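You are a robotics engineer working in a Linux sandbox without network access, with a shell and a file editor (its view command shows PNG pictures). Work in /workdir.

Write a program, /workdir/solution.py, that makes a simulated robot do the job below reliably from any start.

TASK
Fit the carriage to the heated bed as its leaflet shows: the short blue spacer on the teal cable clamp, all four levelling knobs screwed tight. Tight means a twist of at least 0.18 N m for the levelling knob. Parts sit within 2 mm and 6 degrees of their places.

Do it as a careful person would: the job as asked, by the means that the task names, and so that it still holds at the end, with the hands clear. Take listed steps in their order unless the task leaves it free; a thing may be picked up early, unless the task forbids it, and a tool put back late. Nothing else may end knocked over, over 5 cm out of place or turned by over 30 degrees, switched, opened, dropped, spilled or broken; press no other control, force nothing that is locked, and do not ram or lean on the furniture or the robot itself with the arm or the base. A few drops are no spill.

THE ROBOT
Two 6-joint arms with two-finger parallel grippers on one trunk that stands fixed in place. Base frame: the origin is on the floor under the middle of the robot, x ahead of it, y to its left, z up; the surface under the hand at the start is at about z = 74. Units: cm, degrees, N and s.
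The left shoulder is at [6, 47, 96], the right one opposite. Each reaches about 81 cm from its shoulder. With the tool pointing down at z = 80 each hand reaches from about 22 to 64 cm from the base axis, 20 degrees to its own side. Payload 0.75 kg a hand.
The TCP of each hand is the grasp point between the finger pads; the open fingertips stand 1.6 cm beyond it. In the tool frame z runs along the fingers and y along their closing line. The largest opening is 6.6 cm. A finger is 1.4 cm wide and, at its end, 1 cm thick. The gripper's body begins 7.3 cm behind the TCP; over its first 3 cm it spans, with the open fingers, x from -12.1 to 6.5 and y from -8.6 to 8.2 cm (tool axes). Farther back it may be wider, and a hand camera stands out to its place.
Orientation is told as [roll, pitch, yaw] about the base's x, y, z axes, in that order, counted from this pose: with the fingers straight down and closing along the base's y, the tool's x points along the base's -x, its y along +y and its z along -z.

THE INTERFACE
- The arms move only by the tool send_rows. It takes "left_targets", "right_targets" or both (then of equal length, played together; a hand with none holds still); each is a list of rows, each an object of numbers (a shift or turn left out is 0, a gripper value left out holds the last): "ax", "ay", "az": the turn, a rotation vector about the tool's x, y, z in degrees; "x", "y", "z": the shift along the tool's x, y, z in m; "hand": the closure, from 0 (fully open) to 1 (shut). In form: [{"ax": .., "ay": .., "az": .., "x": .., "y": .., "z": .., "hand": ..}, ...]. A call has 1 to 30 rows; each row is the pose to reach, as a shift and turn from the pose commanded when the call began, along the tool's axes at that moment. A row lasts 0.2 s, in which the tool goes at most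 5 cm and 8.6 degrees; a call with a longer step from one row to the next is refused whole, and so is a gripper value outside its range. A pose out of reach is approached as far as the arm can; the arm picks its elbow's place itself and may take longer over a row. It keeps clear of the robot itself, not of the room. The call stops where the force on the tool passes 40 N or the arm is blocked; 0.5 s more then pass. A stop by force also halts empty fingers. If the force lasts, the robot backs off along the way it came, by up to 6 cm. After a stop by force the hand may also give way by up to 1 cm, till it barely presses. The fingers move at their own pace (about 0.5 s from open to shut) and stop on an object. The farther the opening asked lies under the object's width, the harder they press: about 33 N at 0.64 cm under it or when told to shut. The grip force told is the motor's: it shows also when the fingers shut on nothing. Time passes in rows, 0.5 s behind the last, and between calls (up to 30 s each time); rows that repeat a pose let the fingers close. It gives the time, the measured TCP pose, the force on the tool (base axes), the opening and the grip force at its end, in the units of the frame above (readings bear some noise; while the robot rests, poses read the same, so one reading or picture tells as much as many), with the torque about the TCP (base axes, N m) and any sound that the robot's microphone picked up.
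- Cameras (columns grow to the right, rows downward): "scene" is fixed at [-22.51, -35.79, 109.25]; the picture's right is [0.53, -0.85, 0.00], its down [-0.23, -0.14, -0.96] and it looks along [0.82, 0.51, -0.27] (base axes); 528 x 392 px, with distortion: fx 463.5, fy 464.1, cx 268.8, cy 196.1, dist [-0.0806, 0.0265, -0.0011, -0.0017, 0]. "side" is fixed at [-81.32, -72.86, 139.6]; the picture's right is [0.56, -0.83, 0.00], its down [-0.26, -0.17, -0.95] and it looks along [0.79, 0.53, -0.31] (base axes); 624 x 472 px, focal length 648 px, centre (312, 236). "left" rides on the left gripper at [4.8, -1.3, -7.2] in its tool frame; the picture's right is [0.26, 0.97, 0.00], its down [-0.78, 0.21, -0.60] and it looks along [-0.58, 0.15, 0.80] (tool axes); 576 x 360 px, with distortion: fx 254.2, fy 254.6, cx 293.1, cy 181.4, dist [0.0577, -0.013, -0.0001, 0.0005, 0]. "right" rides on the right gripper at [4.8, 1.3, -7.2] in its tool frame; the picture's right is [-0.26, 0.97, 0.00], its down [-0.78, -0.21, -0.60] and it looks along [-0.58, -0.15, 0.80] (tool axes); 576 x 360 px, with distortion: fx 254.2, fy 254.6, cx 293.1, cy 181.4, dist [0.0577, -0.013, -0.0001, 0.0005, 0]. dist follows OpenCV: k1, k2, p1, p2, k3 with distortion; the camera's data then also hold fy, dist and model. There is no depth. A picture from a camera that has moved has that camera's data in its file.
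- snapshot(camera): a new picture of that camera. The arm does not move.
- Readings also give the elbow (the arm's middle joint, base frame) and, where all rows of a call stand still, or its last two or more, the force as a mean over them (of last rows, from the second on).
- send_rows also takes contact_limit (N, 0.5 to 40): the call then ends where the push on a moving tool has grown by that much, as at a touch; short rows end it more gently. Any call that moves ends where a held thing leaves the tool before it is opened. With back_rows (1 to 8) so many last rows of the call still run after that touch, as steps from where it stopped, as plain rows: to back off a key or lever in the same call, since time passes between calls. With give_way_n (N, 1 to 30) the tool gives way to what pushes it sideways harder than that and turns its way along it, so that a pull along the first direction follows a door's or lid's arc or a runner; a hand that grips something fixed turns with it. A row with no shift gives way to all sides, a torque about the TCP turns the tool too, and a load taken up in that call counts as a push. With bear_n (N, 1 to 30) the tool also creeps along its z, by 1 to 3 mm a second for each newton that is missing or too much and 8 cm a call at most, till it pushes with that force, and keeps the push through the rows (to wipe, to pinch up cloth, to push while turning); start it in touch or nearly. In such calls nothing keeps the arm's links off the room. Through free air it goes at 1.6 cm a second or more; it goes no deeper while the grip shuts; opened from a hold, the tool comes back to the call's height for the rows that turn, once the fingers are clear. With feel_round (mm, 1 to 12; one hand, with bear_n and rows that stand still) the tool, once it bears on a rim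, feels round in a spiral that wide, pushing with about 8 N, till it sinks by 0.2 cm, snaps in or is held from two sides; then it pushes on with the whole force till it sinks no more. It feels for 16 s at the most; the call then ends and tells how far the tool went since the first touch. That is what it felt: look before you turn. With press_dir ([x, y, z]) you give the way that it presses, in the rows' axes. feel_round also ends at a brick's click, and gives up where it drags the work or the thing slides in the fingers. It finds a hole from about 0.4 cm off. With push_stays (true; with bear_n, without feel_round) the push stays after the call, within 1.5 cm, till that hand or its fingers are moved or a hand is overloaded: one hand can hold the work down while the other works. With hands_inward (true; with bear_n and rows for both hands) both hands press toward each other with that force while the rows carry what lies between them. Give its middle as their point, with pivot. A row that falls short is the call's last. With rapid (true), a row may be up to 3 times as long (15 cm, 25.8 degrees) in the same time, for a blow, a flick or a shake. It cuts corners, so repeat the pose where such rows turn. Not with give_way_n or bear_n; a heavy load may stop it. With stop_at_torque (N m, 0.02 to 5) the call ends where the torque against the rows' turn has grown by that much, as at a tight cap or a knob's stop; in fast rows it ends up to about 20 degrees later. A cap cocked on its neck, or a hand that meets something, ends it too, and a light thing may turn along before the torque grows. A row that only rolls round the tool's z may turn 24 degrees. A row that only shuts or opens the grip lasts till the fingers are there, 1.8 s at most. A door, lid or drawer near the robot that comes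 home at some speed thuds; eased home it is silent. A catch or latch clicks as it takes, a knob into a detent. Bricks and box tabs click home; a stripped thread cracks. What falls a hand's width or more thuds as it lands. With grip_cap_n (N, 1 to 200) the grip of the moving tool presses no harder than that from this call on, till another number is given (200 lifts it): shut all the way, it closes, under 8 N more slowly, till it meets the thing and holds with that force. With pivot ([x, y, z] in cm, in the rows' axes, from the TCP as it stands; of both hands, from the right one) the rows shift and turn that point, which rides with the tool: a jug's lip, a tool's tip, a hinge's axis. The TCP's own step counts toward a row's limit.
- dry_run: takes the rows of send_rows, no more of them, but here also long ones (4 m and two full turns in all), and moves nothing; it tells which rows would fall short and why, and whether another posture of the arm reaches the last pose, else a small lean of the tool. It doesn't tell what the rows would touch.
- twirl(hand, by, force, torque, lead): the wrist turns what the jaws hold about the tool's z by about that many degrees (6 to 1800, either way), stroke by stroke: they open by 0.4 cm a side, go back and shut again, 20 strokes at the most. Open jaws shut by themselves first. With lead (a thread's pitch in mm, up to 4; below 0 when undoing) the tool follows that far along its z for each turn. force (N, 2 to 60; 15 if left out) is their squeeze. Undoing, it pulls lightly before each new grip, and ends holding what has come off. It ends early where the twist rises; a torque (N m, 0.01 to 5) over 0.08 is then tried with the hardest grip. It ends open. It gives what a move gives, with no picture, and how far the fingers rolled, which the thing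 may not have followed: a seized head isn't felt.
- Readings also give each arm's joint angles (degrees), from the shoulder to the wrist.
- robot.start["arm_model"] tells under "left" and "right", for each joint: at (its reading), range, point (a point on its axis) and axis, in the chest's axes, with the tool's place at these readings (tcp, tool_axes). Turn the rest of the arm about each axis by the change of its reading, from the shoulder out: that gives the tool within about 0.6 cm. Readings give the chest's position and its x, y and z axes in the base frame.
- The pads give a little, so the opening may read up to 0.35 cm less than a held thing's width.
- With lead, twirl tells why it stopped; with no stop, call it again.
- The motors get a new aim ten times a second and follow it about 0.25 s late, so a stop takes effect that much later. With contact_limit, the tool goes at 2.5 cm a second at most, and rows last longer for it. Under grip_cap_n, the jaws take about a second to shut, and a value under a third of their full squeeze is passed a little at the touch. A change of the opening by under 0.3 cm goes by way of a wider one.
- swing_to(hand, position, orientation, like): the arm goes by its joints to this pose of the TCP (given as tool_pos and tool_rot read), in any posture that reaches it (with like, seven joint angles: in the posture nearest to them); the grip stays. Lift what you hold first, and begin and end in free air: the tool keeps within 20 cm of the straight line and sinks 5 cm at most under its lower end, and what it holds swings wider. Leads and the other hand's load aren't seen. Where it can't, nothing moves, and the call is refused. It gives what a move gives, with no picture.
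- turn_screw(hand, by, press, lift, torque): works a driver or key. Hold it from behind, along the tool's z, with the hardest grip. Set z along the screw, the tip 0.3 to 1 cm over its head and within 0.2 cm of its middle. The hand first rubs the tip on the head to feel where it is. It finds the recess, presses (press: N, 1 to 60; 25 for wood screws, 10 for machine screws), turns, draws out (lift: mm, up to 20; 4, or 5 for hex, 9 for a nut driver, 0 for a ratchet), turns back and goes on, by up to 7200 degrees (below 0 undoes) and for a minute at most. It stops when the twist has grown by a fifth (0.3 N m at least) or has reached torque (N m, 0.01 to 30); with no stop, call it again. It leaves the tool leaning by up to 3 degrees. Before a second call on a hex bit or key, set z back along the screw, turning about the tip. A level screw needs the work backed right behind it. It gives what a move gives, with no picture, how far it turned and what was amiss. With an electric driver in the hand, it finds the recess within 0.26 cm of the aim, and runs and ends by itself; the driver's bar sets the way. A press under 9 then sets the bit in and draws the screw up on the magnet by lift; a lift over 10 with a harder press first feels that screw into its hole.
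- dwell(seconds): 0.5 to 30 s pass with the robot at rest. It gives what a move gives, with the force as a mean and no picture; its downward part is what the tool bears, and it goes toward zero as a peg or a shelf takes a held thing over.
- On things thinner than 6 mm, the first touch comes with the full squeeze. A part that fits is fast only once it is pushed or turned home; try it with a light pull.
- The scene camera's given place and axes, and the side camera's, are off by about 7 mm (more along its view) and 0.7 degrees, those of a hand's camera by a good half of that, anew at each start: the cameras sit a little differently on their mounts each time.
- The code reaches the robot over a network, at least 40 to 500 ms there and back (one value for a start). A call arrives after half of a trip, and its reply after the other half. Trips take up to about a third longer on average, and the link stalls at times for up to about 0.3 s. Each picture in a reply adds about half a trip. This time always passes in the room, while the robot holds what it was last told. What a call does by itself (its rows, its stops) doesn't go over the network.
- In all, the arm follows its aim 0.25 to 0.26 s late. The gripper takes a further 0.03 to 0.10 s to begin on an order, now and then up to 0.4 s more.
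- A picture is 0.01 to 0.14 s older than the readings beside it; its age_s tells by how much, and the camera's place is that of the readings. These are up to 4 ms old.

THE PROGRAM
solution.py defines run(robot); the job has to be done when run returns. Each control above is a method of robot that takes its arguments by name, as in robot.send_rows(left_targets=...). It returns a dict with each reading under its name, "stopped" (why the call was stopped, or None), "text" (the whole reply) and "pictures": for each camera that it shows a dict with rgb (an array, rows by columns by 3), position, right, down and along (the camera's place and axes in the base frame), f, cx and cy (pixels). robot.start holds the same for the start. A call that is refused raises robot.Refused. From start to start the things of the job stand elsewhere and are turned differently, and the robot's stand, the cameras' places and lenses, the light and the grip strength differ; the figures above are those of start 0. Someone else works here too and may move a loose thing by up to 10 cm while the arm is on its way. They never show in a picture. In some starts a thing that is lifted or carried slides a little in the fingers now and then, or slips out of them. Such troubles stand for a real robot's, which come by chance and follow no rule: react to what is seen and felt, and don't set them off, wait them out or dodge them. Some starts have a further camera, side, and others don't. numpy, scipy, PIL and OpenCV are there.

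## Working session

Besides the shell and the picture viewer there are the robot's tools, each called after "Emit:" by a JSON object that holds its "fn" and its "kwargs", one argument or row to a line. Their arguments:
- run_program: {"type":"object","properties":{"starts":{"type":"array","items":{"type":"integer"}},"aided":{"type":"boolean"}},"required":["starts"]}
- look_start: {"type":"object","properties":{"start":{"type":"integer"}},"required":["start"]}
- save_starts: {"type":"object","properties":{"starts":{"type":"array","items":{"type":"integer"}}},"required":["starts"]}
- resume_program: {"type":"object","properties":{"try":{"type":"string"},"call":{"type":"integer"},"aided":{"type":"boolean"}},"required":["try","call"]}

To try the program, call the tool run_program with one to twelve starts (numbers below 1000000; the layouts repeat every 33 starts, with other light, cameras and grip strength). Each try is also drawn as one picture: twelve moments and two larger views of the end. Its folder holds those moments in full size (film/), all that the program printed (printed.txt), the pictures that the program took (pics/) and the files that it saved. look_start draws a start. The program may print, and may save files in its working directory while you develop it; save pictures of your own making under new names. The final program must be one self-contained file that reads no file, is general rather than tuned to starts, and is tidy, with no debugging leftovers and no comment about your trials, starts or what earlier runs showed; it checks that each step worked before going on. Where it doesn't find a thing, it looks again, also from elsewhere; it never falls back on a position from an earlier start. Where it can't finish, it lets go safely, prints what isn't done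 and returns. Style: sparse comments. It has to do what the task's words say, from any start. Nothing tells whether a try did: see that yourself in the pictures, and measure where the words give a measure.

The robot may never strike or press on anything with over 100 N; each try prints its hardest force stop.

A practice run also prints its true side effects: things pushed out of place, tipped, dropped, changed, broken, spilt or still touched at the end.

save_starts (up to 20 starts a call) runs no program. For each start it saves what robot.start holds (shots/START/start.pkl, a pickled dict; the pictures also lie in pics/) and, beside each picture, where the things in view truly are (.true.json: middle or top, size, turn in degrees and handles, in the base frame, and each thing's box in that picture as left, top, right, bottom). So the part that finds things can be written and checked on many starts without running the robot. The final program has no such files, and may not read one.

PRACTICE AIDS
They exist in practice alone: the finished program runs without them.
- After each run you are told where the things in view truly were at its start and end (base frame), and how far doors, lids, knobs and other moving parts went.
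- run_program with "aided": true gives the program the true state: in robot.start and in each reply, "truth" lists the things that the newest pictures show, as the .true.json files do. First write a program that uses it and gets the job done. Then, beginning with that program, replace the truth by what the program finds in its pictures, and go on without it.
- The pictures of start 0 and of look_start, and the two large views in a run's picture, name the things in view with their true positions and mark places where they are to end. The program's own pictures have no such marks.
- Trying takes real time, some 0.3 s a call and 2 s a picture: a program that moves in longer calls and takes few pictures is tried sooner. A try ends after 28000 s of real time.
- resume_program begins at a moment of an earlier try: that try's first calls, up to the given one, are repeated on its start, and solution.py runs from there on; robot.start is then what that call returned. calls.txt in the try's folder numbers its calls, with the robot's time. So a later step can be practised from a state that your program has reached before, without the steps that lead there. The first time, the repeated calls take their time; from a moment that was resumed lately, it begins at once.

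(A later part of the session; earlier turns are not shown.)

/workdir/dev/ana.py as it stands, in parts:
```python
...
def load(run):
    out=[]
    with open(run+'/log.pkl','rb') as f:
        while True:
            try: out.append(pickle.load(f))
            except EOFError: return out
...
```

```bash
cd /workdir; cat dev/build.py dev/log.py dev/common.py dev/exp7.py dev/replay.py dev/ana.py dev/mont.py
```

```text
import sys,glob,os
os.chdir('/workdir')
text=''.join(open(f).read() for f in sorted(glob.glob('src/*.py')))
open('dev/sol.py','w').write(text)
for f in sys.argv[1:]:
    text+='\n\n'+open(f).read()
open('solution.py','w').write(text)
compile(text,'solution.py','exec'); print(len(text.split('\n')),'lines')
import pickle, time
np.set_printoptions(suppress=True,precision=2,linewidth=200)
class Log:
    def __init__(s,robot):
        s.r=robot; s.start=robot.start; s.Refused=robot.Refused; s.f=open('log.pkl','wb'); s.n=0; s.put('start',{},robot.start)
    def put(s,n,kw,r):
        pickle.dump((n,kw,r),s.f); s.f.flush(); s.last=r
    def __getattr__(s,n):
        def f(**kw):
            r=getattr(s.r,n)(**kw); s.put(n,kw,r); s.n+=1; return r
        return f
def extra(r): return [x for x in r['text'].split('\n') if not x.startswith(('left_','right_','chest','t:')) and 'allow a turn' not in x]
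def rpy(T): return Rotation.from_matrix(T[:3,:3]@TOOL_DOWN).as_euler('xyz',degrees=True)
def show(a,tag='',goal=None):
    r=a.reply
    d='' if goal is None else 'err %s'%(difference(a.tool,goal)*[1,1,1,57.3,57.3,57.3]).round(2)
    print(a.robot.n,tag,a.side[0],'t%.0f'%r['t'],a.tool[:3,3].round(2),rpy(a.tool).round(1),d,'lead',(a.aimed-a.q).round(2),'F',r[a.side+'_contact_force'],'T',r[a.side+'_wrist_torque'],'gap',a.gap,r[a.side+'_gripper_force'],r['stopped'] or '',extra(r) or '')
def down(p,yaw=0): return pose(p,turn(UP,yaw)@TOOL_DOWN)
class Replay(Log):
    """answers the first calls from an earlier run's log, then goes live"""
    def __init__(s,robot,run,upto):
        s.old=[]; f=open('/workdir/runs/%s/log.pkl'%run,'rb')
        for i in range(upto+1): s.old.append(pickle.load(f))
        s.r=robot; s.start=s.old[0][2]; s.Refused=robot.Refused; s.f=open('log.pkl','wb'); s.n=0; s.put('start',{},s.start); s.upto=upto
    def __getattr__(s,n):
        def f(**kw):
            if s.n<s.upto: n0,kw,r=s.old[s.n+1]; assert n0==n,(n0,n,s.n)
            else: r=getattr(s.r,n)(**kw)
            s.put(n,kw,r); s.n+=1; return r
        return f
def calibrate(rig,arms):
    L,R=rig.arms
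    R.move(down((33,-27,100))); vs=[]
    for A in arms:
        s=1 if A is L else -1
        A.move(A.viewpoint(np.array([45,4,75.]) if rig.bed is None else rig.bed[:3,3],0,10,20),rest=2)
        v=A.snap(); vs.append(v); print('cam',rig.adjust_camera(v),rig.locate(v),rig.fit.hits,rig.fit.share)
        for aside,back,h in ((60,9,12),(-60,9,12),(0,8,10)):
            A.move(A.viewpoint(rig.bed[:3,3],aside,back,h),rest=2); v=A.snap(); vs.append(v); ok=rig.refine(v); print(A.side,ok,rig.fit.hits,round(rig.fit.share,2),A.errors,rig.bed[:3,3])
        if len(arms)>1: A.move(down((33,27*s,100)))
    print(rig.relearn(vs),[A.errors for A in arms],rig.bed[:3,3])
def pfit(kind,looks,g,d):
    if kind is KNOB:
        f=Fit(looks,kind.model,g,d,(12,8,5,4))
        return max((Fit(looks,kind.model,f.pose@pose(rotation=turn(UP,a)),spread(.2,[5,5,5]),(3,2,2)) for a in (0,8.6,17.1)),key=lambda f:f.share)
    return Fit(looks,kind.model,g,d,(12,8,5,3,2,2))
def world(vs): return [(v,inverse(v.camera)) for v in vs]
def tpick(rig,A,kind,xy,x0,yaw=0):
    p=np.r_[xy,75.1-.3+kind.height/2]+rig.off
    A.move(A.viewpoint(p,-60,4,9),gap=6.6,rest=2); v1=A.snap()
    A.move(upright(p+x0*level(yaw)+6*UP,yaw),gap=2*kind.radius+1.8,rest=2); v2=A.snap()
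    f=pfit(kind,world([v1,v2]),pose(p),spread(.5,[5,5,1])); print('part',f.pose[:3,3]-rig.off,f.pose[:3,2],f.hits,f.share)
    g=upright(f.pose[:3,3]+x0*level(yaw)+(1.9-kind.height/2)*UP,yaw)
    print('above',A.approach(shifted(g,2.0*UP)))
    print('at',A.approach(g,2.0,free=False))
    A.fingers(0); show(A,'shut',g); held=inverse(A.tool)@f.pose
    A.move(shifted(g,7*UP),step=1.5,rest=2); v=A.snap()
    held[1,3]=0
    h=pfit(kind,[(v,A.hand)],held,spread([.2,.2,.1],[4,4,1])); print('held',held[:3,3],h.pose[:3,3],h.pose[:3,2],h.hits,h.share)
    return h.pose
def seat(held,place,yaw,height):
    """tool pose putting the held part's foot at place"""
    R=turn(UP,yaw)@TOOL_DOWN; R=swing(R@held[:3,2],UP)@R
    return pose(place+height/2*UP-R@held[:3,3],R)
def restore(robot,run,upto):
    robot=Replay(robot,run,upto); rig=Rig(robot); first=[]
    for n,kw,r in robot.old[1:]:
        if n=='snapshot':
            A=getattr(rig,kw['camera']); v=A.snap()
            if robot.n==3: rig.adjust_camera(v); rig.locate(v); first.append(v)
            elif robot.n<11: rig.refine(v); first.append(v)
            if robot.n==9: rig.relearn(first)
            if robot.n==31: rig.loosen(.3,1)
            if robot.n in (20,22,31,42,44): rig.refine(v,share=.6)
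        else:
            getattr(robot,n)(**kw)
            for A in rig.arms:
                A.read(r)
                if A.side+'_targets' in kw:
                    t=kw[A.side+'_targets'][-1]; A.aim=A.aim@from_twist(np.array([t[k] for k in ("x","y","z","ax","ay","az")])*np.repeat([100,DEG],3)); A.aimed=A.joints(A.aim,A.q)
    return robot,rig
def run(robot):
    robot,rig=restore(robot,'011_start0',45); L,R=rig.arms
    def look(tag):
        v=L.snap(); h=pfit(KNOB,[(v,L.hand)],pose((0,0,1.1),TOOL_DOWN),spread([.2,.02,.2],[2,2,1]))
        v.hide(carry(L.hand@h.pose,np.r_[circle(.8*UP,2,None,20).points,circle(-.8*UP,2,None,20).points]),3)
        ok=rig.refine(v); part=inverse(rig.bed)@L.tool@h.pose
        tr=[(t['name'][:4],t['centre'],t['yaw'],t['tilt']) for t in robot.last.get('truth',[]) if t['name']=='heated bed' or (t['name']=='levelling knob' and t['centre'][1]<20)]
        print('  ',tag,ok,rig.fit.hits,'held',h.pose[:3,3],h.hits,'part',part[:3,3]-(-6,7.2,0),part[:3,2],tr)
        return h.pose,part[:3,3]-(-6,7.2,0)
    def goal(h): return seat(pose(held[:3,3],TOOL_DOWN),carry(rig.bed,(-6,7.2,SCREW_TOP+h)),0,1.5)
    held,e=look('start')
    for k in range(6):
        print(L.approach(goal(.35))); held,e=look('above')
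        if norm(e[:2])<.09: break
    L.approach(goal(-.55),1.0,free=False); g=goal(0); show(L,'on',g); held,e=look('on')
    def roll(to,down=0,**kw):
        deg=L.aimed[5]-to; n=int(abs(deg)/23.5)+1
        rows=[dict(az=deg*k/n,z=down*k/n/100) for k in range(1,n+1)]
        L.read(robot.send_rows(left_targets=rows,**kw))
        L.aim=L.aim@from_twist(np.r_[0,0,down,0,0,deg*DEG]); L.aimed=L.joints(L.aim,L.q)
    def grip(gap):
        L.read(robot.send_rows(left_targets=[dict(hand=float(1-gap/6.6))]))
    roll(165); show(L,'back',g); rig.loosen(.2,.5); look('back')
    for k in range(17):
        roll(-165,0.064,stop_at_torque=.2); show(L,'roll',g); st=L.reply['stopped']; print(L.q[5])
        if k<2 or k%4==0 or st: rig.loosen(.2,.5); look('rolled')
        if st: break
        grip(4.9); show(L,'open',g)
        roll(165)
        grip(0); show(L,'shut',g)
        if L.gap<3: break
import sys; sys.path.insert(0,'/workdir/dev')
from sol import *
import pickle, time
from ana import load
from mont import mont
np.set_printoptions(suppress=True,precision=2,linewidth=200)
class Fake:
    Refused=Exception
    def __init__(s,start): s.start=start; s.pic=start['pictures']
    def snapshot(s,camera): return {'pictures':s.pic}
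def views(run):
    L=load(run); rb=Fake(L[0][2]); rig=Rig(rb)
    for i,(n,kw,r) in enumerate(L[1:]):
        if 'left_tool_pos' in r:
            for a in rig.arms: a.read(r)
        if n=='snapshot' and kw['camera'] in('left','right'):
            a=getattr(rig,kw['camera']); rb.pic=r['pictures']; q=a.q.copy(); v=a.snap(); v.n=i+1; v.truth=r.get('truth'); v.dq=v.q-q; v.age=rb.pic[a.side]['age_s']
            yield rig,v
def draw(v,fit=None,k=0,scale=2,T=None,crop=None):
    im=cv2.resize(np.uint8(np.clip(v.rgb,0,255))[:,:,::-1],None,fx=scale,fy=scale,interpolation=cv2.INTER_CUBIC).copy()
    if fit is not None:
        pts,found,normal,good=fit.marks[k]
        uv=v.project(carry(fit.pose if T is None else T,pts)); e=np.abs(((found-uv)*normal).sum(1))
        for u,g,x in zip(uv,good,e):
            cv2.circle(im,tuple(np.int32((u+.5)*scale)),1,(0,255,0) if g and x<1 else (255,0,255) if g else (255,0,0),-1)
    if crop is not None:
        c,r=crop; x,y=np.int32(np.array(c)*scale); r*=scale
        im=cv2.copyMakeBorder(im,r,r,r,r,0)[y:y+2*r,x:x+2*r]
    return im
def calibrated(run,upto=20,verbose=False):
    done=set(); V=[]; first=[]
    for rig,v in views(run):
        a=v.arm
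        if v.n<upto:
            if a.side not in done: rig.adjust_camera(v); done.add(a.side); ok=rig.locate(v)
            else: ok=rig.refine(v)
            first.append(v)
        elif first:
            rig.relearn(first); first=[]
        V.append(v)
    for v in V: v.camera=v.arm.camera(v.q)
    if verbose: print([(i,v.n,v.arm.side[0]) for i,v in enumerate(V)],rig.bed[:3,3],heading(rig.bed[:3,0]),[a.errors for a in rig.arms])
    return rig,V
import numpy as np, cv2, pickle, sys
from scipy.spatial.transform import Rotation as Rot
np.set_printoptions(suppress=True,precision=2,linewidth=200)
sys.path.insert(0,'/workdir/dev')
from mont import mont
R0=np.diag([-1.,1.,-1.])
def rpy2R(r): return Rot.from_euler('xyz',r,degrees=True).as_matrix()@R0
def R2rpy(R): return Rot.from_matrix(R@R0).as_euler('xyz',degrees=True)
def load(run):
    out=[]
    with open(run+'/log.pkl','rb') as f:
        while True:
            try: out.append(pickle.load(f))
            except EOFError: return out
def shots(run):
    last=None; out=[]
    for i,(n,kw,r) in enumerate(load(run)):
        if 'left_tool_pos' in r: last=r
        if n=='snapshot':
            c=kw['camera']; out.append(dict(i=i,cam=c,pic=r['pictures'][c],read=last,truth=r.get('truth')))
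    return out
def camT(p):
    T=np.eye(4); R=np.c_[p['right'],p['down'],p['along']]; u,_,v=np.linalg.svd(R); T[:3,:3]=u@v; T[:3,3]=p['position']; return T
def proj(p,T,X):
    Y=(np.asarray(X,float)-T[:3,3])@T[:3,:3]
    x=Y[...,0]/Y[...,2]; y=Y[...,1]/Y[...,2]; k1,k2,p1,p2,k3=p.get('dist',np.zeros(5)); r=x*x+y*y; g=1+r*(k1+r*(k2+r*k3))
    return np.stack([p['f']*(x*g+2*p1*x*y+p2*(r+2*x*x))+p['cx'],p.get('fy',p['f'])*(y*g+p1*(r+2*y*y)+2*p2*x*y)+p['cy']],-1)
def ray(p,T,uv):
    K=np.array([[p['f'],0,p['cx']],[0,p.get('fy',p['f']),p['cy']],[0,0,1]])
    n=cv2.undistortPoints(np.asarray(uv,float).reshape(-1,1,2),K,np.asarray(p.get('dist',np.zeros(5)),float)).reshape(-1,2)
    return np.c_[n,np.ones(len(n))]@T[:3,:3].T
def hit(p,T,uv,z):
    d=ray(p,T,uv); return T[:3,3]+d*((z-T[2,3])/d[:,2])[:,None]
def bump(T,x):
    U=T.copy(); U[:3,:3]=Rot.from_rotvec(x[3:6]).as_matrix()@T[:3,:3]; U[:3,3]+=x[:3]; return U
class Kin:
    def __init__(s,start,side):
        m=start['arm_model'][side]; k=[0,1,3,4,5,6]
        s.q0=np.array(m['at'])[k]; s.pt=np.array(m['point'])[k]; s.ax=np.array(m['axis'])[k]; s.ax/=np.linalg.norm(s.ax,axis=1)[:,None]
        s.T0=np.eye(4); u,_,v=np.linalg.svd(np.array(m['tool_axes']).T); s.T0[:3,:3]=u@v; s.T0[:3,3]=m['tcp']
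        s.base=np.array(start['chest position'])
    def fk(s,q,jac=False):
        T=np.eye(4); T[:3,3]=s.base; A=[];P=[]
        for a,p,d in zip(s.ax,s.pt,np.radians(q-s.q0)):
            A.append(T[:3,:3]@a); P.append(T[:3,:3]@p+T[:3,3])
            E=np.eye(4); E[:3,:3]=Rot.from_rotvec(a*d).as_matrix(); E[:3,3]=p-E[:3,:3]@p; T=T@E
        T=T@s.T0
        if not jac: return T
        A=np.array(A); P=np.array(P)
        return T,np.r_[np.cross(A,T[:3,3]-P).T,A.T]
    def ik(s,p,R,q):
        q=np.array(q,float)
        for _ in range(20):
            T,J=s.fk(q,True); e=np.r_[p-T[:3,3],Rot.from_matrix(R@T[:3,:3].T).as_rotvec()]
            q+=np.degrees(np.linalg.solve(J,e))
            if np.abs(e).max()<1e-6: break
        return q
def q6(r,side): return np.array(r[side+'_joint angles'])[[0,1,3,4,5,6]]
def cmds(run,side):
    L=load(run); st=L[0][2]; p=np.array(st[side+'_tool_pos']); R=rpy2R(st[side+'_tool_rot'])
    for n,kw,r in L[1:]:
        if side+'_targets' in kw:
            w=kw[side+'_targets'][-1]; p=p+R@(100*np.array([w.get(k,0) for k in 'xyz'])); R=R@Rot.from_rotvec([w.get(k,0) for k in ('ax','ay','az')],degrees=True).as_matrix()
        yield n,kw,r,p,R
import sys, cv2, numpy as np, os
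def mont(files,out,cols=3,scale=1.0):
    ims=[]
    for f in files:
        im=cv2.imread(f) if isinstance(f,str) else f
        if scale!=1: im=cv2.resize(im,None,fx=scale,fy=scale,interpolation=cv2.INTER_CUBIC if scale>1 else cv2.INTER_AREA)
        if isinstance(f,str): cv2.putText(im,os.path.basename(f)[:-4],(4,16),0,0.55,(0,255,255),1)
        ims.append(im)
    h=max(i.shape[0] for i in ims); w=max(i.shape[1] for i in ims)
    rows=(len(ims)+cols-1)//cols
    M=np.zeros((rows*h,cols*w,3),np.uint8)
    for k,i in enumerate(ims): M[k//cols*h:k//cols*h+i.shape[0],k%cols*w:k%cols*w+i.shape[1]]=i
    cv2.imwrite(out,M)
if __name__=='__main__':
    mont(sys.argv[4:],sys.argv[1],int(sys.argv[2]),float(sys.argv[3]))
```

View /workdir/start0/pics/000_scene.png

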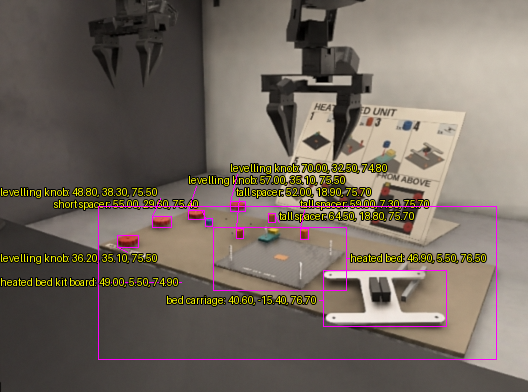

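```bash
cd /workdir; ls shots/1 shots/1/pics; python3 -c "
import json
d=json.load(open('shots/1/pics/000_scene.true.json'))
print(json.dumps(d)[:3000])
"; ls runs/010_start0 runs/010_start0/pics | head -60; ls tmp | head -80
```

```text
shots/1:
pics
start.pkl

shots/1/pics:
000_left.json
000_left.png
000_left.true.json
000_right.json
000_right.png
000_right.true.json
000_scene.json
000_scene.png
000_scene.true.json
000_side.json
000_side.png
000_side.true.json
{"time_s": 0.0, "things": [{"name": "tall spacer", "centre": [26.1, 26.7, 74.8], "size": [1.6, 1.6, 1.8], "yaw": -89.0, "tilt": 90, "foot_top_z": [73.8, 75.8], "box": [194, 224, 202, 231]}, {"name": "tall spacer", "centre": [53.7, -2.4, 75.7], "size": [1.6, 1.6, 1.8], "yaw": -128.0, "tilt": 0, "foot_top_z": [74.8, 76.6], "box": [340, 249, 348, 260]}, {"name": "tall spacer", "centre": [57.1, -5.4, 75.7], "size": [1.6, 1.6, 1.8], "yaw": -86.0, "tilt": 0, "foot_top_z": [74.8, 76.6], "box": [361, 253, 370, 264]}, {"name": "short spacer", "centre": [50.6, 23.9, 75.4], "size": [1.6, 1.6, 1.2], "yaw": -66.0, "tilt": 0, "foot_top_z": [74.8, 76.0], "box": [294, 220, 300, 226]}, {"name": "bed carriage", "centre": [42.6, -30.8, 76.3], "size": [16.6, 14.2, 2.2], "yaw": 157.0, "tilt": 5, "foot_top_z": [74.2, 78.3], "box": [268, 294, 397, 366]}, {"name": "levelling knob", "centre": [40.7, 17.6, 75.5], "size": [3.9, 3.9, 1.5], "yaw": -63.0, "tilt": 0, "foot_top_z": [74.8, 76.3], "box": [254, 226, 271, 235]}, {"name": "levelling knob", "centre": [42.8, 30.6, 75.5], "size": [3.9, 3.9, 1.5], "yaw": 179.0, "tilt": 0, "foot_top_z": [74.8, 76.3], "box": [254, 212, 270, 221]}, {"name": "levelling knob", "centre": [27.0, 17.7, 74.9], "size": [3.9, 3.9, 1.5], "yaw": -167.0, "tilt": 11, "foot_top_z": [73.7, 76.0], "box": [195, 231, 213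, 242]}, {"name": "levelling knob", "centre": [58.4, 5.6, 75.5], "size": [3.9, 3.9, 1.5], "yaw": 16.0, "tilt": 0, "foot_top_z": [74.8, 76.3], "box": [343, 236, 362, 247]}, {"name": "heated bed", "centre": [41.9, 0.5, 76.5], "size": [18.0, 18.8, 3.4], "yaw": -90.0, "tilt": 0, "foot_top_z": [74.8, 78.1], "box": [232, 231, 338, 277]}, {"name": "heated bed kit board", "centre": [44.0, 0.5, 74.9], "size": [70.0, 32.0, 1.8], "yaw": -90.0, "tilt": 0, "foot_top_z": [74.0, 75.8], "box": [204, 213, 461, 359]}]}
runs/010_start0:
cal.pkl
calls.txt
film
film.png
log.pkl
pics
printed.txt
solution.py

runs/010_start0/pics:
000_left.json
000_left.png
000_right.json
000_right.png
000_scene.json
000_scene.png
000_side.json
000_side.png
004_left.json
004_left.png
007_left.json
007_left.png
010_left.json
010_left.png
012_left.json
012_left.png
016_right.json
016_right.png
019_right.json
019_right.png
021_right.json
021_right.png
024_right.json
024_right.png
028_left.json
028_left.png
030_left.json
030_left.png
033_left.json
033_left.png
037_left.json
037_left.png
039_left.json
039_left.png
042_left.json
042_left.png
044_left.json
044_left.png
047_left.json
047_left.png
049_left.json
049_left.png
052_left.json
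052_left.png
054_left.json
054_left.png
057_left.json
057_left.png
059_left.json
a.py
b.py
ba.py
bed.py
bedfit.pkl
c.py
c2.py
e1.py
fing.py
j.py
k1.py
k2.py
k3.py
k4.py
lay.png
lay.py
m.png
m_scene0.png
m_scene1.png
m_scene2.png
o.png
ortho.py
poses.pkl
st.py
t1.py
t2.py
t3.py
t4.py
t5.py
t6.py
v010.pkl
z.png
z.py
```

```bash
cd /workdir; cat > tmp/lay2.py <<'E'
import json,glob,numpy as np
for s in range(33):
    th={}
    best=[]
    for f in glob.glob(f'shots/{s}/pics/*.true.json'):
        for t in json.load(open(f))['things']: th[(t['name'],tuple(t['centre']))]=t
    T=list(th.values())
    bed=[t for t in T if t['name']=='heated bed'][0]; bo=[t for t in T if 'board' in t['name']][0]
    b=np.array(bed['centre'][:2])-(.4,0)
    out=f"{s:2d} bed {b[0]:.1f},{b[1]:.1f} y{bed['yaw']:.0f} brd {bo['centre'][0]-b[0]:.1f},{bo['centre'][1]-b[1]:.1f} y{bo['yaw']:.0f} | "
    for nm,c in(('tall spacer','T'),('short spacer','S'),('levelling knob','K'),('bed carriage','C')):
        for t in T:
            if t['name']==nm:
                p=np.array(t['centre'][:2])-b
                out+=f"{c}({p[0]:.1f},{p[1]:.1f}"+(f",z{t['centre'][2]:.1f}" if t['tilt'] or t['centre'][2]<75.2 else '')+(f",t{t['tilt']},y{t['yaw']:.0f}" if t['tilt'] or c=='C' else '')+") "
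    oth=[t['name'] for t in T if t['name'] not in('tall spacer','short spacer','levelling knob','bed carriage','heated bed','heated bed kit board')]
    print(out,oth or '')
E
python3 tmp/lay2.py
```

```text
 0 bed 46.5,5.5 y-90 brd 2.5,0.0 y-90 | T(18.0,13.3) T(12.5,1.8) T(5.5,13.4) S(8.5,24.1) K(2.3,32.8) K(10.5,29.6) K(23.5,27.0,z74.8) K(-10.3,29.6) C(-5.9,-20.9,z76.7,t6,y117)  
 1 bed 41.5,0.5 y-90 brd 2.5,0.0 y-90 | T(-15.4,26.2,z74.8,t90,y-89) T(12.2,-2.9) T(15.6,-5.9) S(9.1,23.4) K(-0.8,17.1) K(1.3,30.1) K(-14.5,17.2,z74.9,t11,y-167) K(16.9,5.1) C(1.1,-31.3,z76.3,t5,y157)  
 2 bed 51.5,0.5 y-90 brd 2.5,0.0 y-90 | T(-15.0,12.4,z74.9) T(16.9,27.3) T(6.8,28.2) S(13.0,-9.1) K(-3.8,12.7) K(-12.7,20.0) K(-5.0,31.7) K(12.9,31.9) C(2.0,-25.9,z76.8,t6,y14)  
 3 bed 41.5,5.5 y-90 brd 2.5,0.0 y-90 | T(2.0,20.5) T(15.0,0.8) T(15.0,-6.9) S(10.5,25.8) K(18.2,23.1) K(-14.4,17.1,z74.9,t11,y-120) K(13.1,16.9) K(-8.0,16.7) C(-6.5,-23.9,z76.6,t6,y-115)  
 4 bed 46.5,5.5 y-90 brd 2.5,0.0 y-90 | T(12.9,5.3) T(13.8,30.9) T(-15.5,8.4,z74.8,t90,y-90) S(-8.1,33.4) K(-14.0,29.8,z75.3,t35,y114) K(-14.3,21.4,z75.2,t31,y100) K(7.4,22.9) K(-2.2,16.6) C(-2.5,-23.7,t0,y-17)  
 5 bed 41.5,5.5 y-90 brd 2.5,0.0 y-90 | T(9.2,32.4) T(-5.7,18.5) T(12.2,-14.1) S(4.5,29.8) K(-12.7,16.0) K(14.0,4.9) K(-3.4,32.2) K(23.4,27.1,z74.8) C(-7.6,-24.4,z76.5,t6,y-76)  
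 6 bed 41.5,5.5 y-90 brd 2.5,0.0 y-90 | T(-0.4,18.2) T(-4.9,21.9) T(-12.3,2.1) S(-2.3,30.2) K(14.9,-0.3) K(17.1,12.7) K(1.5,25.2) K(19.3,21.1,z75.2,t31,y-5) C(9.3,-28.2,z76.6,t5,y6)  ['heated bed leaflet']
 7 bed 41.5,0.5 y-90 brd 2.5,0.0 y-90 | T(6.7,28.5) T(-2.0,33.8) T(16.6,8.0) S(12.7,9.5) K(-9.8,30.7) K(-3.7,23.4) K(18.3,17.1) K(13.6,27.8) C(-2.3,-21.6,t0,y-101)  ['heated bed leaflet']
 8 bed 41.5,0.5 y-90 brd 2.5,0.0 y-90 | T(12.0,14.3) T(-15.4,19.0,z74.9) T(15.3,30.7) S(4.6,20.4) K(-6.7,19.7) K(8.8,30.4) K(28.6,23.2,z74.8) K(0.4,12.9) C(-2.9,-26.6,z76.7,t5,y-158)  
 9 bed 41.5,0.5 y-90 brd 2.5,0.0 y-90 | T(-6.8,11.2) T(12.9,5.0) T(10.7,18.1) S(-15.0,33.1,z74.6) K(13.7,30.9) K(5.3,25.3) K(-4.9,32.8) K(25.7,26.4,z74.8) C(-0.9,-25.2,z76.8,t6,y21)  
10 bed 41.5,10.5 y-90 brd 2.5,0.0 y-90 | T(-8.4,29.7) T(-14.8,31.9,z74.8,t90,y88) T(-0.5,17.2) S(-15.3,18.7,z74.6) K(0.2,30.9) K(5.3,15.2) K(13.8,7.0) K(6.8,29.1) C(9.3,-23.6,z76.9,t6,y-14)  
11 bed 46.5,0.5 y-90 brd 2.5,0.0 y-90 | T(16.0,-10.4) T(-6.8,31.7) T(-15.2,-3.3,z74.9) S(-0.3,18.7) K(-4.7,26.5) K(6.8,14.4) K(7.5,29.5) K(14.4,23.5) C(11.0,-26.4,z76.7,t6,y18)  
12 bed 41.5,0.5 y-90 brd 2.5,0.0 y-90 | T(20.3,7.9,z74.9) T(7.1,32.1) T(-2.1,18.5) S(12.9,33.0) K(-14.3,7.9,z75.2,t31,y-90) K(-13.0,-2.4) K(-9.2,29.9) K(14.6,24.5) C(-1.9,-23.6,t0,y29)  
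13 bed 41.5,0.5 y-90 brd 2.5,0.0 y-90 | T(-6.1,21.0) T(12.6,17.4) T(17.6,19.5) S(15.0,27.5) K(-14.6,11.8,z74.9,t10,y142) K(6.2,30.1) K(-7.5,32.0) K(0.2,26.7) C(4.5,-24.3,t0,y-95)  
14 bed 46.5,5.5 y-90 brd 2.5,0.0 y-90 | T(1.2,30.0) T(-9.9,11.5) T(7.1,31.5) S(5.6,11.9) K(12.1,18.5) K(-8.4,27.5) K(17.3,29.4) K(-14.2,20.8,z75.3,t34,y-54) C(0.3,-20.6,t0,y89)  
15 bed 41.5,5.5 y-90 brd 2.5,0.0 y-90 | T(-12.3,-4.9) T(-9.4,27.5) T(-13.3,5.8) S(-2.3,18.4) K(18.4,-2.0) K(-8.4,33.7) K(17.0,4.8) K(12.3,26.1) C(2.1,-30.8,z76.3,t5,y179)  
16 bed 41.5,0.5 y-90 brd 2.5,0.0 y-90 | T(-5.3,29.5) T(10.9,13.0) T(3.5,17.1) S(7.5,20.0) K(-12.6,-5.5) K(10.8,32.7) K(14.3,22.5) K(-12.6,22.4) C(7.9,-20.0,z76.9,t6,y100)  
17 bed 41.5,0.5 y-90 brd 2.5,0.0 y-90 | T(-11.8,10.8) T(4.4,20.6) T(17.9,-9.3) S(16.5,4.4) K(-14.4,-3.0,z74.9,t11,y50) K(15.0,29.0) K(-3.5,13.2) K(6.8,29.2) C(7.2,-22.7,t0,y-132)  
18 bed 46.5,0.5 y-90 brd 2.5,0.0 y-90 | T(6.0,29.2) T(19.7,26.6,z74.9) T(-15.6,23.8,z74.9) S(-5.9,20.9) K(-11.6,16.3) K(0.7,30.6) K(0.3,19.3) K(13.9,5.2) C(-0.7,-30.0,z76.4,t5,y32)  
19 bed 41.5,0.5 y-90 brd 2.5,0.0 y-90 | T(14.5,-10.6) T(1.0,28.8) T(4.2,19.4) S(12.5,19.1) K(15.3,10.0) K(-2.4,23.0) K(-10.7,32.5) K(14.5,31.1) C(9.5,-27.9,z76.6,t5,y35)  
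20 bed 41.5,0.5 y-90 brd 2.5,0.0 y-90 | T(20.5,14.3,z74.9) T(9.0,19.4) T(4.0,25.7) S(10.0,27.8) K(14.5,1.4) K(-11.1,28.9) K(19.3,8.1,z75.2,t31,y107) K(19.1,24.4,z75.3,t34,y-74) C(-3.3,-22.8,t0,y-132)  
21 bed 41.5,0.5 y-90 brd 2.5,0.0 y-90 | T(15.2,-5.7) T(11.7,17.9) T(-15.7,8.2,z74.8,t90,y-83) S(-8.0,13.0) K(6.2,13.3) K(13.1,29.3) K(3.4,22.9) K(-10.9,22.4) C(8.6,-20.5,t0,y161)  ['heated bed leaflet']
22 bed 41.5,5.5 y-90 brd 2.5,0.0 y-90 | T(13.7,8.4) T(13.1,18.9) T(-11.9,28.3) S(-15.0,14.2,z74.6) K(-14.2,-4.4,z75.2,t32,y101) K(-12.9,8.0) K(16.3,-7.6) K(1.3,29.8) C(9.4,-27.4,z76.5,t5,y-77)  ['heated bed leaflet']
23 bed 41.5,0.5 y-90 brd 2.5,0.0 y-90 | T(11.9,28.3) T(11.9,31.9) T(6.6,26.4) S(-11.3,11.7) K(14.6,21.0) K(-9.9,18.6) K(17.8,9.0) K(6.8,32.1) C(-2.0,-30.9,z76.3,t5,y-61)  
24 bed 41.5,10.5 y-90 brd 2.5,0.0 y-90 | T(11.1,16.8) T(20.0,22.8,z74.9) T(14.8,12.3) S(17.6,2.9) K(2.4,31.9) K(-9.9,28.2) K(13.1,25.5) K(13.3,2.7) C(2.0,-32.0,z76.2,t5,y-102)  
25 bed 41.5,0.5 y-90 brd 2.5,0.0 y-90 | T(-3.3,14.0) T(15.8,12.1) T(3.2,26.3) S(2.2,33.2) K(-14.2,17.3,z75.2,t33,y129) K(-6.2,23.1) K(12.1,32.3) K(15.0,1.0) C(-3.0,-22.7,t0,y-113)  
26 bed 41.5,0.5 y-90 brd 2.5,0.0 y-90 | T(16.4,24.9) T(15.9,28.9) T(2.0,16.3) S(9.6,25.7) K(4.2,32.2) K(-9.8,18.4) K(-7.0,29.3) K(15.2,4.2) C(7.0,-23.9,t0,y178)  
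27 bed 41.5,0.5 y-90 brd 2.5,0.0 y-90 | T(20.5,24.3,z74.9) T(20.4,10.2,z74.9) T(14.3,26.6) S(-15.0,21.9,z74.8,t90,y-86) K(-5.6,25.4) K(6.2,29.0) K(16.0,-5.6) K(-14.3,32.1,z75.2,t31,y87) C(3.9,-25.0,z76.9,t6,y94)  ['heated bed leaflet']
28 bed 41.5,0.5 y-90 brd 2.5,0.0 y-90 | T(-5.6,32.1) T(-10.9,14.2) T(-7.5,15.3) S(-11.6,21.8) K(13.8,29.9) K(17.6,10.3) K(17.4,-0.3) K(4.4,23.2) C(4.2,-30.3,z76.4,t5,y104)  
29 bed 41.5,0.5 y-90 brd 2.5,0.0 y-90 | T(3.5,24.7) T(-15.4,17.1,z74.9) T(20.3,24.2,z74.9) S(-2.7,22.8) K(13.7,32.0) K(-5.6,27.8) K(5.5,15.5) K(18.2,15.2) C(-0.5,-26.2,z76.8,t5,y-80)  
30 bed 41.5,5.5 y-90 brd 2.5,0.0 y-90 | T(13.7,-10.1) T(5.6,18.1) T(17.1,-2.7) S(14.0,1.7) K(-14.3,-5.2,z75.2,t31,y-132) K(10.8,30.6) K(4.2,13.3) K(0.6,26.9) C(3.0,-26.5,z76.7,t5,y136)  
31 bed 46.5,5.5 y-90 brd 2.5,0.0 y-90 | T(-11.7,-2.4) T(-14.7,12.7,z74.8,t90,y-90) T(-15.0,18.8,z74.9) S(17.9,25.7) K(-13.3,23.8) K(-8.1,31.5) K(0.1,-15.2) K(9.3,31.2) C(6.5,-29.0,z76.5,t5,y-9)  
32 bed 41.5,0.5 y-90 brd 2.5,0.0 y-90 | T(15.4,4.4) T(-6.1,27.2) T(1.2,32.0) S(9.8,29.5) K(-10.5,-15.8) K(12.9,17.8) K(15.7,-1.7) K(-9.8,21.6) C(12.2,-25.1,z76.6,t6,y-95)  
```

```bash
cd /workdir; python3 dev/mont.py tmp/m.png 3 1 runs/010_start0/pics/004_left.png runs/010_start0/pics/007_left.png runs/010_start0/pics/016_right.png runs/010_start0/pics/019_right.png runs/010_start0/pics/028_left.png runs/010_start0/pics/030_left.png $(ls runs/010_start0/pics/*_right.png | tail -3)
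```

```text
(no output)
```

View /workdir/tmp/m.png

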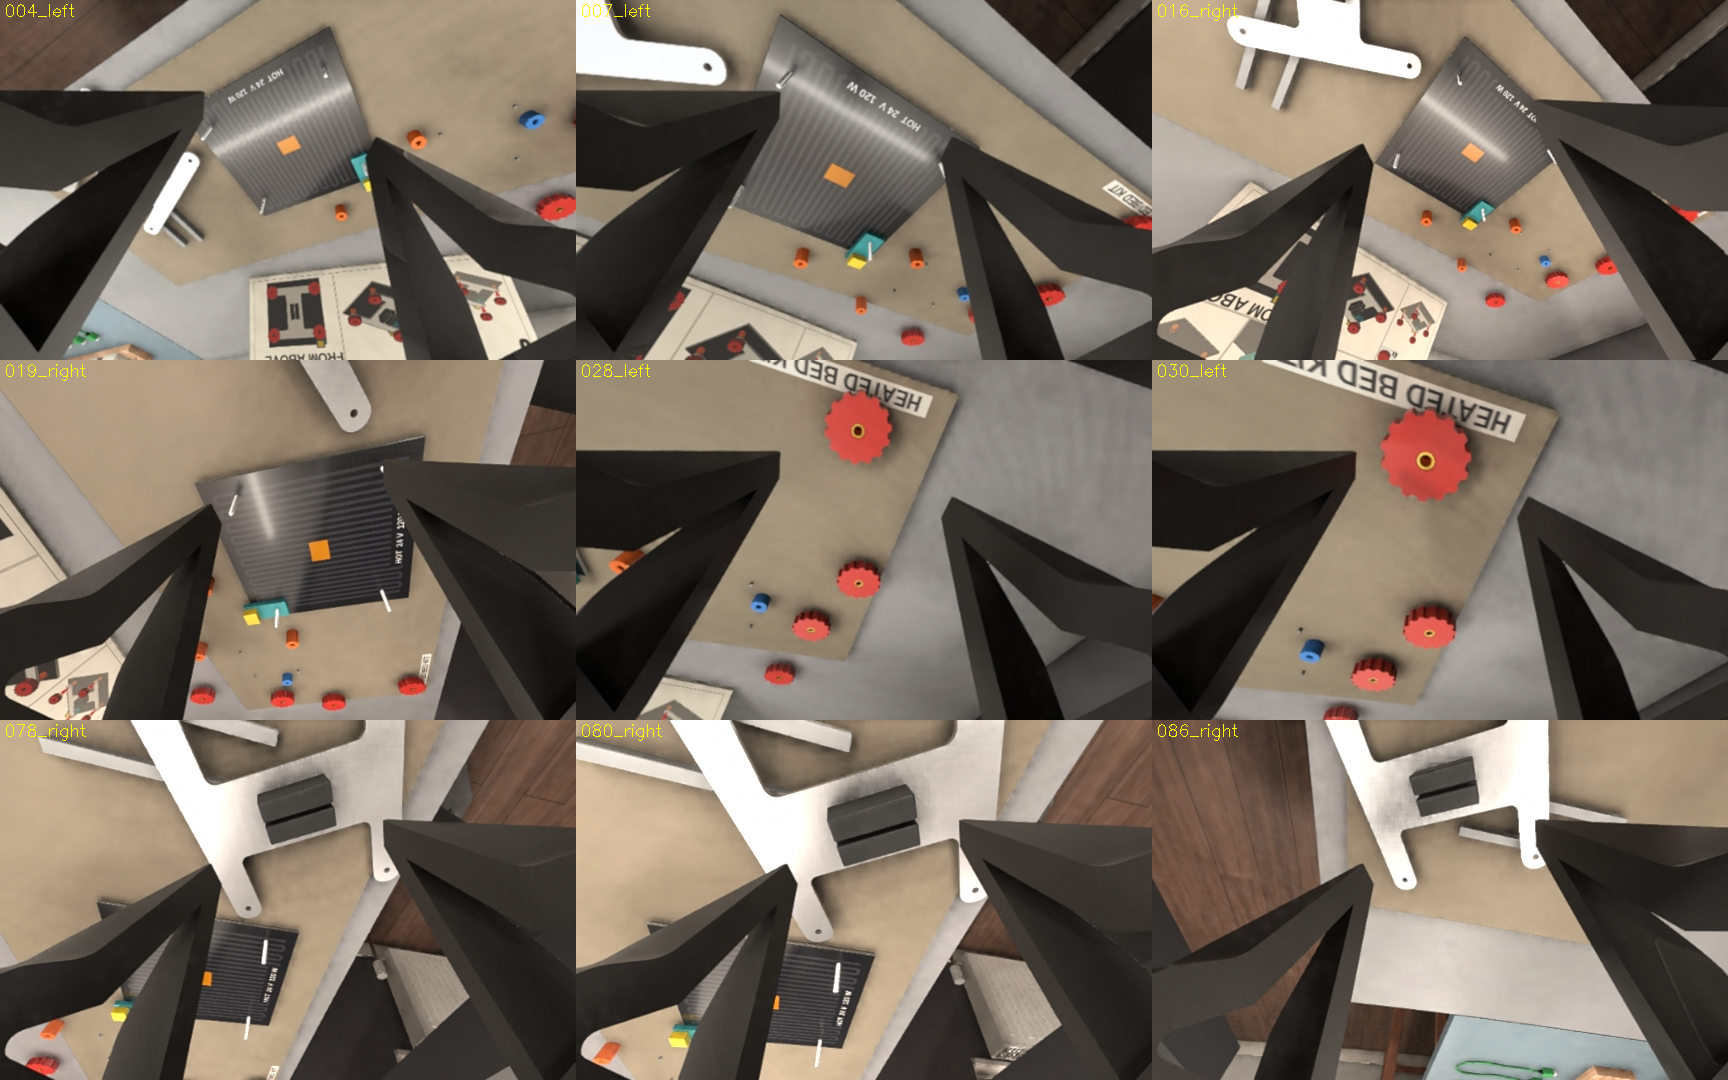

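```bash
cd /workdir; df -h . | tail -1; du -sh runs; python3 - <<'E'
import json,glob
for s in (6,7,21,22,27):
    for f in glob.glob(f'shots/{s}/pics/*.true.json'):
        for t in json.load(open(f))['things']:
            if 'leaflet' in t['name']: print(s,f[-20:],t)
E
cat runs/013_start0/printed.txt | tail -42 | cut -c1-260; ls runs/013_start0/film
```

```text
/dev/vda        252G  1.9G   80G   3% /
270M	runs
6 s/000_side.true.json {'name': 'heated bed leaflet', 'centre': [75.8, -3.3, 87.3], 'size': [42.0, 19.3, 26.5], 'yaw': -87.0, 'tilt': 0, 'foot_top_z': [74.0, 100.5], 'box': [387, 126, 598, 328]}
6 /000_scene.true.json {'name': 'heated bed leaflet', 'centre': [75.8, -3.3, 87.3], 'size': [42.0, 19.3, 26.5], 'yaw': -87.0, 'tilt': 0, 'foot_top_z': [74.0, 100.5], 'box': [367, 77, 539, 315]}
6 /000_right.true.json {'name': 'heated bed leaflet', 'centre': [75.8, -3.3, 87.3], 'size': [42.0, 19.3, 26.5], 'yaw': -87.0, 'tilt': 0, 'foot_top_z': [74.0, 100.5], 'box': [223, 228, 509, 368]}
6 s/000_left.true.json {'name': 'heated bed leaflet', 'centre': [75.8, -3.3, 87.3], 'size': [42.0, 19.3, 26.5], 'yaw': -87.0, 'tilt': 0, 'foot_top_z': [74.0, 100.5], 'box': [-9, 208, 242, 370]}
7 s/000_side.true.json {'name': 'heated bed leaflet', 'centre': [73.7, -0.2, 87.3], 'size': [42.0, 19.3, 26.5], 'yaw': -89.0, 'tilt': 0, 'foot_top_z': [74.0, 100.5], 'box': [422, 46, 624, 362]}
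7 /000_scene.true.json {'name': 'heated bed leaflet', 'centre': [73.7, -0.2, 87.3], 'size': [42.0, 19.3, 26.5], 'yaw': -89.0, 'tilt': 0, 'foot_top_z': [74.0, 100.5], 'box': [322, 158, 540, 401]}
7 /000_right.true.json {'name': 'heated bed leaflet', 'centre': [73.7, -0.2, 87.3], 'size': [42.0, 19.3, 26.5], 'yaw': -89.0, 'tilt': 0, 'foot_top_z': [74.0, 100.5], 'box': [266, 195, 576, 370]}
7 s/000_left.true.json {'name': 'heated bed leaflet', 'centre': [73.7, -0.2, 87.3], 'size': [42.0, 19.3, 26.5], 'yaw': -89.0, 'tilt': 0, 'foot_top_z': [74.0, 100.5], 'box': [14, 185, 237, 370]}
21 s/000_side.true.json {'name': 'heated bed leaflet', 'centre': [76.8, 10.3, 87.3], 'size': [42.0, 19.3, 26.5], 'yaw': -88.0, 'tilt': 0, 'foot_top_z': [74.0, 100.5], 'box': [311, 103, 470, 277]}
21 /000_scene.true.json {'name': 'heated bed leaflet', 'centre': [76.8, 10.3, 87.3], 'size': [42.0, 19.3, 26.5], 'yaw': -88.0, 'tilt': 0, 'foot_top_z': [74.0, 100.5], 'box': [357, 66, 508, 272]}
21 /000_right.true.json {'name': 'heated bed leaflet', 'centre': [76.8, 10.3, 87.3], 'size': [42.0, 19.3, 26.5], 'yaw': -88.0, 'tilt': 0, 'foot_top_z': [74.0, 100.5], 'box': [344, 211, 597, 370]}
21 s/000_left.true.json {'name': 'heated bed leaflet', 'centre': [76.8, 10.3, 87.3], 'size': [42.0, 19.3, 26.5], 'yaw': -88.0, 'tilt': 0, 'foot_top_z': [74.0, 100.5], 'box': [49, 203, 318, 369]}
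22 s/000_side.true.json {'name': 'heated bed leaflet', 'centre': [77.2, 3.5, 87.3], 'size': [42.0, 19.3, 26.5], 'yaw': -74.0, 'tilt': 0, 'foot_top_z': [74.0, 100.5], 'box': [386, 128, 624, 350]}
22 /000_scene.true.json {'name': 'heated bed leaflet', 'centre': [77.2, 3.5, 87.3], 'size': [42.0, 19.3, 26.5], 'yaw': -74.0, 'tilt': 0, 'foot_top_z': [74.0, 100.5], 'box': [307, 91, 433, 224]}
22 /000_right.true.json {'name': 'heated bed leaflet', 'centre': [77.2, 3.5, 87.3], 'size': [42.0, 19.3, 26.5], 'yaw': -74.0, 'tilt': 0, 'foot_top_z': [74.0, 100.5], 'box': [243, 224, 505, 368]}
22 s/000_left.true.json {'name': 'heated bed leaflet', 'centre': [77.2, 3.5, 87.3], 'size': [42.0, 19.3, 26.5], 'yaw': -74.0, 'tilt': 0, 'foot_top_z': [74.0, 100.5], 'box': [-8, 198, 258, 370]}
27 s/000_side.true.json {'name': 'heated bed leaflet', 'centre': [77.6, 3.2, 87.3], 'size': [42.0, 19.3, 26.5], 'yaw': -91.0, 'tilt': 0, 'foot_top_z': [74.0, 100.5], 'box': [375, 108, 624, 357]}
27 /000_scene.true.json {'name': 'heated bed leaflet', 'centre': [77.6, 3.2, 87.3], 'size': [42.0, 19.3, 26.5], 'yaw': -91.0, 'tilt': 0, 'foot_top_z': [74.0, 100.5], 'box': [252, -9, 469, 184]}
27 /000_right.true.json {'name': 'heated bed leaflet', 'centre': [77.6, 3.2, 87.3], 'size': [42.0, 19.3, 26.5], 'yaw': -91.0, 'tilt': 0, 'foot_top_z': [74.0, 100.5], 'box': [252, 248, 508, 368]}
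27 s/000_left.true.json {'name': 'heated bed leaflet', 'centre': [77.6, 3.2, 87.3], 'size': [42.0, 19.3, 26.5], 'yaw': -91.0, 'tilt': 0, 'foot_top_z': [74.0, 100.5], 'box': [-9, 150, 192, 370]}
   start True 156 held [-0.1   0.03  1.14] 68 part [0.18 0.1  3.9 ] [ 0.01 -0.05  1.  ] [('leve', [40.7, 12.8, 79.2], -126.0, 3), ('heat', [46.9, 5.5, 76.5], -90.0, 0)]
[ 0.09  0.05 -0.07  0.   -0.    0.  ]
   above True 155 held [-0.12  0.04  1.16] 72 part [0.11 0.06 3.84] [-0.02 -0.02  1.  ] [('leve', [40.7, 12.8, 79.1], -126.0, 2), ('heat', [46.9, 5.5, 76.5], -90.0, 0)]
[ 0.07 -0.    0.01 -0.   -0.   -0.  ]
   above True 159 held [-0.11  0.04  1.15] 71 part [ 0.04 -0.02  3.96] [-0.02 -0.02  1.  ] [('leve', [40.6, 12.7, 79.2], -126.0, 2), ('heat', [46.9, 5.5, 76.5], -90.0, 0)]
51 on l t108 [40.06 11.63 79.83] [ 0.  0. -0.] err [ 0.04  0.06 -0.25  0.01  0.02 -0.04] lead [ 0.23  0.65  0.59  0.32 -0.77  0.25] F [-2.4, 3.3, 12.6] T [0.1, 0.34, 0.05] gap 3.76 33.2  
   on True 158 held [-0.1   0.03  1.1 ] 68 part [0.01 0.03 3.39] [-0.01  0.01  1.  ] [('leve', [40.5, 12.7, 78.7], -126.0, 0), ('heat', [46.9, 5.5, 76.5], -90.0, 0)]
53 back l t111 [39.8  11.39 79.47] [ -0.2  -0.  119.8] err [ -0.22  -0.18  -0.61  -0.06  -0.19 119.83] lead [-0.23  0.3   0.48  0.54 -0.29  2.85] F [-3.3, 2.5, 6.8] T [0.02, -0.09, -0.77] gap 3.71 27.8  
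   back False 3 held [0.04 0.04 0.8 ] 70 part [-0.43 -0.15  3.41] [0. 0. 1.] [('leve', [40.2, 12.5, 78.7], -77.0, 0), ('heat', [49.8, 12.1, 76.5], -44.0, 0)]
55 roll l t116 [39.79 11.42 79.43] [ -0.1  -0.1 153.3] err [ -0.23  -0.15  -0.65   0.11  -0.17 153.35] lead [-0.18  0.29  0.56  0.42 -0.49 -0.57] F [-0.8, -0.1, 5.1] T [0.55, -0.1, -0.02] gap 3.71 27.9  
-164.41224676136892
   rolled False 2 held [0.06 0.04 0.78] 65 part [-0.43 -0.13  3.35] [-0. -0.  1.] [('leve', [40.2, 12.5, 78.6], -43.0, 0), ('heat', [49.8, 12.1, 76.5], -44.0, 0)]
57 open l t118 [39.8  11.45 79.38] [ -0.   -0.2 152.8] err [ -0.23  -0.12  -0.7    0.24  -0.08 152.85] lead [-0.11  0.25  0.54  0.28 -0.47  0.07] F [-1.5, -0.1, 1.8] T [0.04, 0.01, 0.02] gap 4.92 0.1  
59 shut l t124 [39.79 11.56 79.22] [  0.1  -0.3 122.9] err [ -0.24  -0.01  -0.86   0.33  -0.06 122.94] lead [-0.03  0.16  0.33  0.3  -0.28  0.03] F [-4.1, 4.6, 1.3] T [-0.19, -0.26, -0.03] gap 3.69 33.2  
60 roll l t128 [39.73 11.61 79.12] [ -0.2  -0.4 153.6] err [ -0.3    0.04  -0.96   0.46  -0.45 153.66] lead [-0.09  0.14  0.28  0.44 -0.39 -0.81] F [-5.2, 5.1, 6.3] T [-0.02, -0.47, 0.02] gap 3.68 32.8  
-164.1761661550068
   rolled False 1 held [0.17 0.03 0.56] 63 part [-0.41  0.    3.29] [-0.01 -0.    1.  ] [('leve', [40.2, 12.7, 78.5], -12.0, 0), ('heat', [49.8, 12.2, 76.5], -44.0, 0)]
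62 open l t130 [39.72 11.59 79.11] [ -0.1  -0.4 153.2] err [ -0.31   0.02  -0.97   0.48  -0.31 153.26] lead [-0.08  0.15  0.26  0.34 -0.33 -0.34] F [-0.6, 0.7, 2.5] T [0.2, 0.15, -0.03] gap 4.87 0.1  
64 shut l t136 [39.77 11.56 79.07] [  0.2  -0.4 122.6] err [ -0.25  -0.01  -1.01   0.48  -0.03 122.64] lead [-0.02  0.03  0.4   0.23 -0.32  0.37] F [-1.9, 1.9, 4.3] T [0.08, 0.01, -0.07] gap 3.7 32.9  
65 roll l t139 [39.76 11.53 79.06] [ -0.2  -0.3 153.9] err [ -0.27  -0.04  -1.02   0.35  -0.41 153.86] lead [-0.14  0.07  0.44  0.47 -0.39 -1.07] F [-1.3, 1.9, 0.9] T [0.02, -0.09, 0.06] gap 3.7 33.0  
-163.90949693395513
66 open l t141 [39.76 11.5  79.01] [ -0.1  -0.2 153. ] err [ -0.26  -0.07  -1.07   0.2   -0.23 152.97] lead [-0.14  0.07  0.32  0.41 -0.12 -0.15] F [2.8, -3.0, 2.0] T [0.22, 0.15, 0.01] gap 4.88 0.1  
68 shut l t146 [39.75 11.61 78.92] [  0.2  -0.4 122.9] err [ -0.27   0.04  -1.16   0.49  -0.04 122.95] lead [-0.    0.01  0.24  0.23 -0.15  0.09] F [2.2, -3.8, 3.3] T [0.25, 0.07, 0.02] gap 3.69 33.1  
69 roll l t150 [39.71 11.56 78.88] [ -0.2  -0.3 153.6] err [ -0.31  -0.01  -1.19   0.32  -0.42 153.57] lead [-0.17  0.05  0.23  0.48 -0.15 -0.82] F [-5.0, 4.2, 0.8] T [-0.06, -0.56, 0.01] gap 3.69 33.3  
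-164.1664871651709
70 open l t152 [39.69 11.56 78.87] [ -0.1  -0.4 153.1] err [ -0.33  -0.01  -1.21   0.46  -0.32 153.07] lead [-0.14  0.03  0.24  0.35 -0.18 -0.21] F [2.4, -3.3, 2.1] T [0.23, 0.15, -0.01] gap 4.89 0.1  
72 shut l t157 [39.69 11.64 78.86] [  0.2  -0.6 122.4] err [ -0.33   0.07  -1.22   0.74  -0.08 122.45] lead [-0.02  0.    0.27  0.19 -0.37  0.6 ] F [-1.9, 1.5, 3.7] T [0.28, -0.22, -0.08] gap 3.63 33.0  
73 roll l t162 [39.59 11.47 78.81] [ -0.2  -0.4 153.3] err [ -0.44  -0.1   -1.26   0.44  -0.46 153.27] lead [-0.34  0.03  0.27  0.45 -0.25 -0.67] F [-3.7, 1.5, 1.3] T [0.07, -0.56, 0.06] gap 3.63 32.4  
-164.31530089964104
   rolled False 2 held [0.12 0.04 0.52] 59 part [-0.6  -0.09  3.01] [ 0.03 -0.01  1.  ] [('leve', [40.1, 12.5, 78.4], 80.0, 0), ('heat', [49.7, 12.1, 76.5], -44.0, 0)]
75 open l t164 [39.72 11.58 78.81] [ -0.2  -0.5 153.1] err [ -0.3    0.01  -1.27   0.59  -0.36 153.07] lead [-0.09 -0.04  0.37  0.32 -0.35 -0.14] F [-3.8, 3.6, 1.6] T [0.01, -0.08, -0.01] gap 4.88 0.1  
77 shut l t169 [39.73 11.57 78.8 ] [  0.1  -0.6 122.8] err [ -0.29  -0.    -1.28   0.7   -0.17 122.84] lead [-0.08 -0.12  0.51  0.29 -0.48  0.09] F [-1.4, 1.1, 3.6] T [-0.05, 0.1, -0.05] gap 3.7 33.0  
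78 roll l t173 [39.68 11.5  78.76] [ -0.2  -0.4 153.2] err [ -0.35  -0.07  -1.31   0.43  -0.46 153.17] lead [-0.24 -0.02  0.4   0.45 -0.33 -0.47] F [-2.5, 0.4, 2.6] T [0.36, -0.41, 0.08] gap 3.69 32.4  
-164.51216061015748
79 open l t175 [39.76 11.6  78.74] [ -0.3  -0.5 153.1] err [ -0.26   0.03  -1.33   0.55  -0.49 153.07] lead [-0.08 -0.07  0.45  0.43 -0.41 -0.2 ] F [0.8, -2.1, 2.2] T [0.21, 0.15, -0.02] gap 4.87 0.1  
81 shut l t180 [39.71 11.57 78.7 ] [  0.1  -0.6 123. ] err [ -0.31  -0.    -1.38   0.71  -0.18 123.05] lead [-0.1  -0.14  0.47  0.28 -0.43 -0.13] F [-2.5, 0.2, 3.2] T [-0.05, 0.12, 0.0] gap 3.69 32.8  
82 roll l t183 [39.75 11.56 78.67] [ -0.1   0.4 -72.7] err [ -0.28  -0.01  -1.41   0.13   0.38 -72.75] lead [  -0.11   -0.03    0.33    0.4    -0.26 -134.4 ] F [1.0, -1.0, -2.4] T [-0.02, 0.12, -0.28] gap 3.68 33.0 stopped in row 11 (left hand): the torque gre
-30.5849730873324
   rolled False 12 held [0.3  0.04 0.34] 67 part [-0.59  0.16  3.01] [-0.   -0.01  1.  ] [('leve', [40.0, 12.9, 78.3], -85.0, 0), ('heat', [49.3, 10.4, 76.5], -57.0, 0)]
00_0s.png
01_10s.png
02_22s.png
03_41s.png
04_56s.png
05_73s.png
06_85s.png
07_100s.png
08_116s.png
09_145s.png
10_168s.png
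11_184s.png
```

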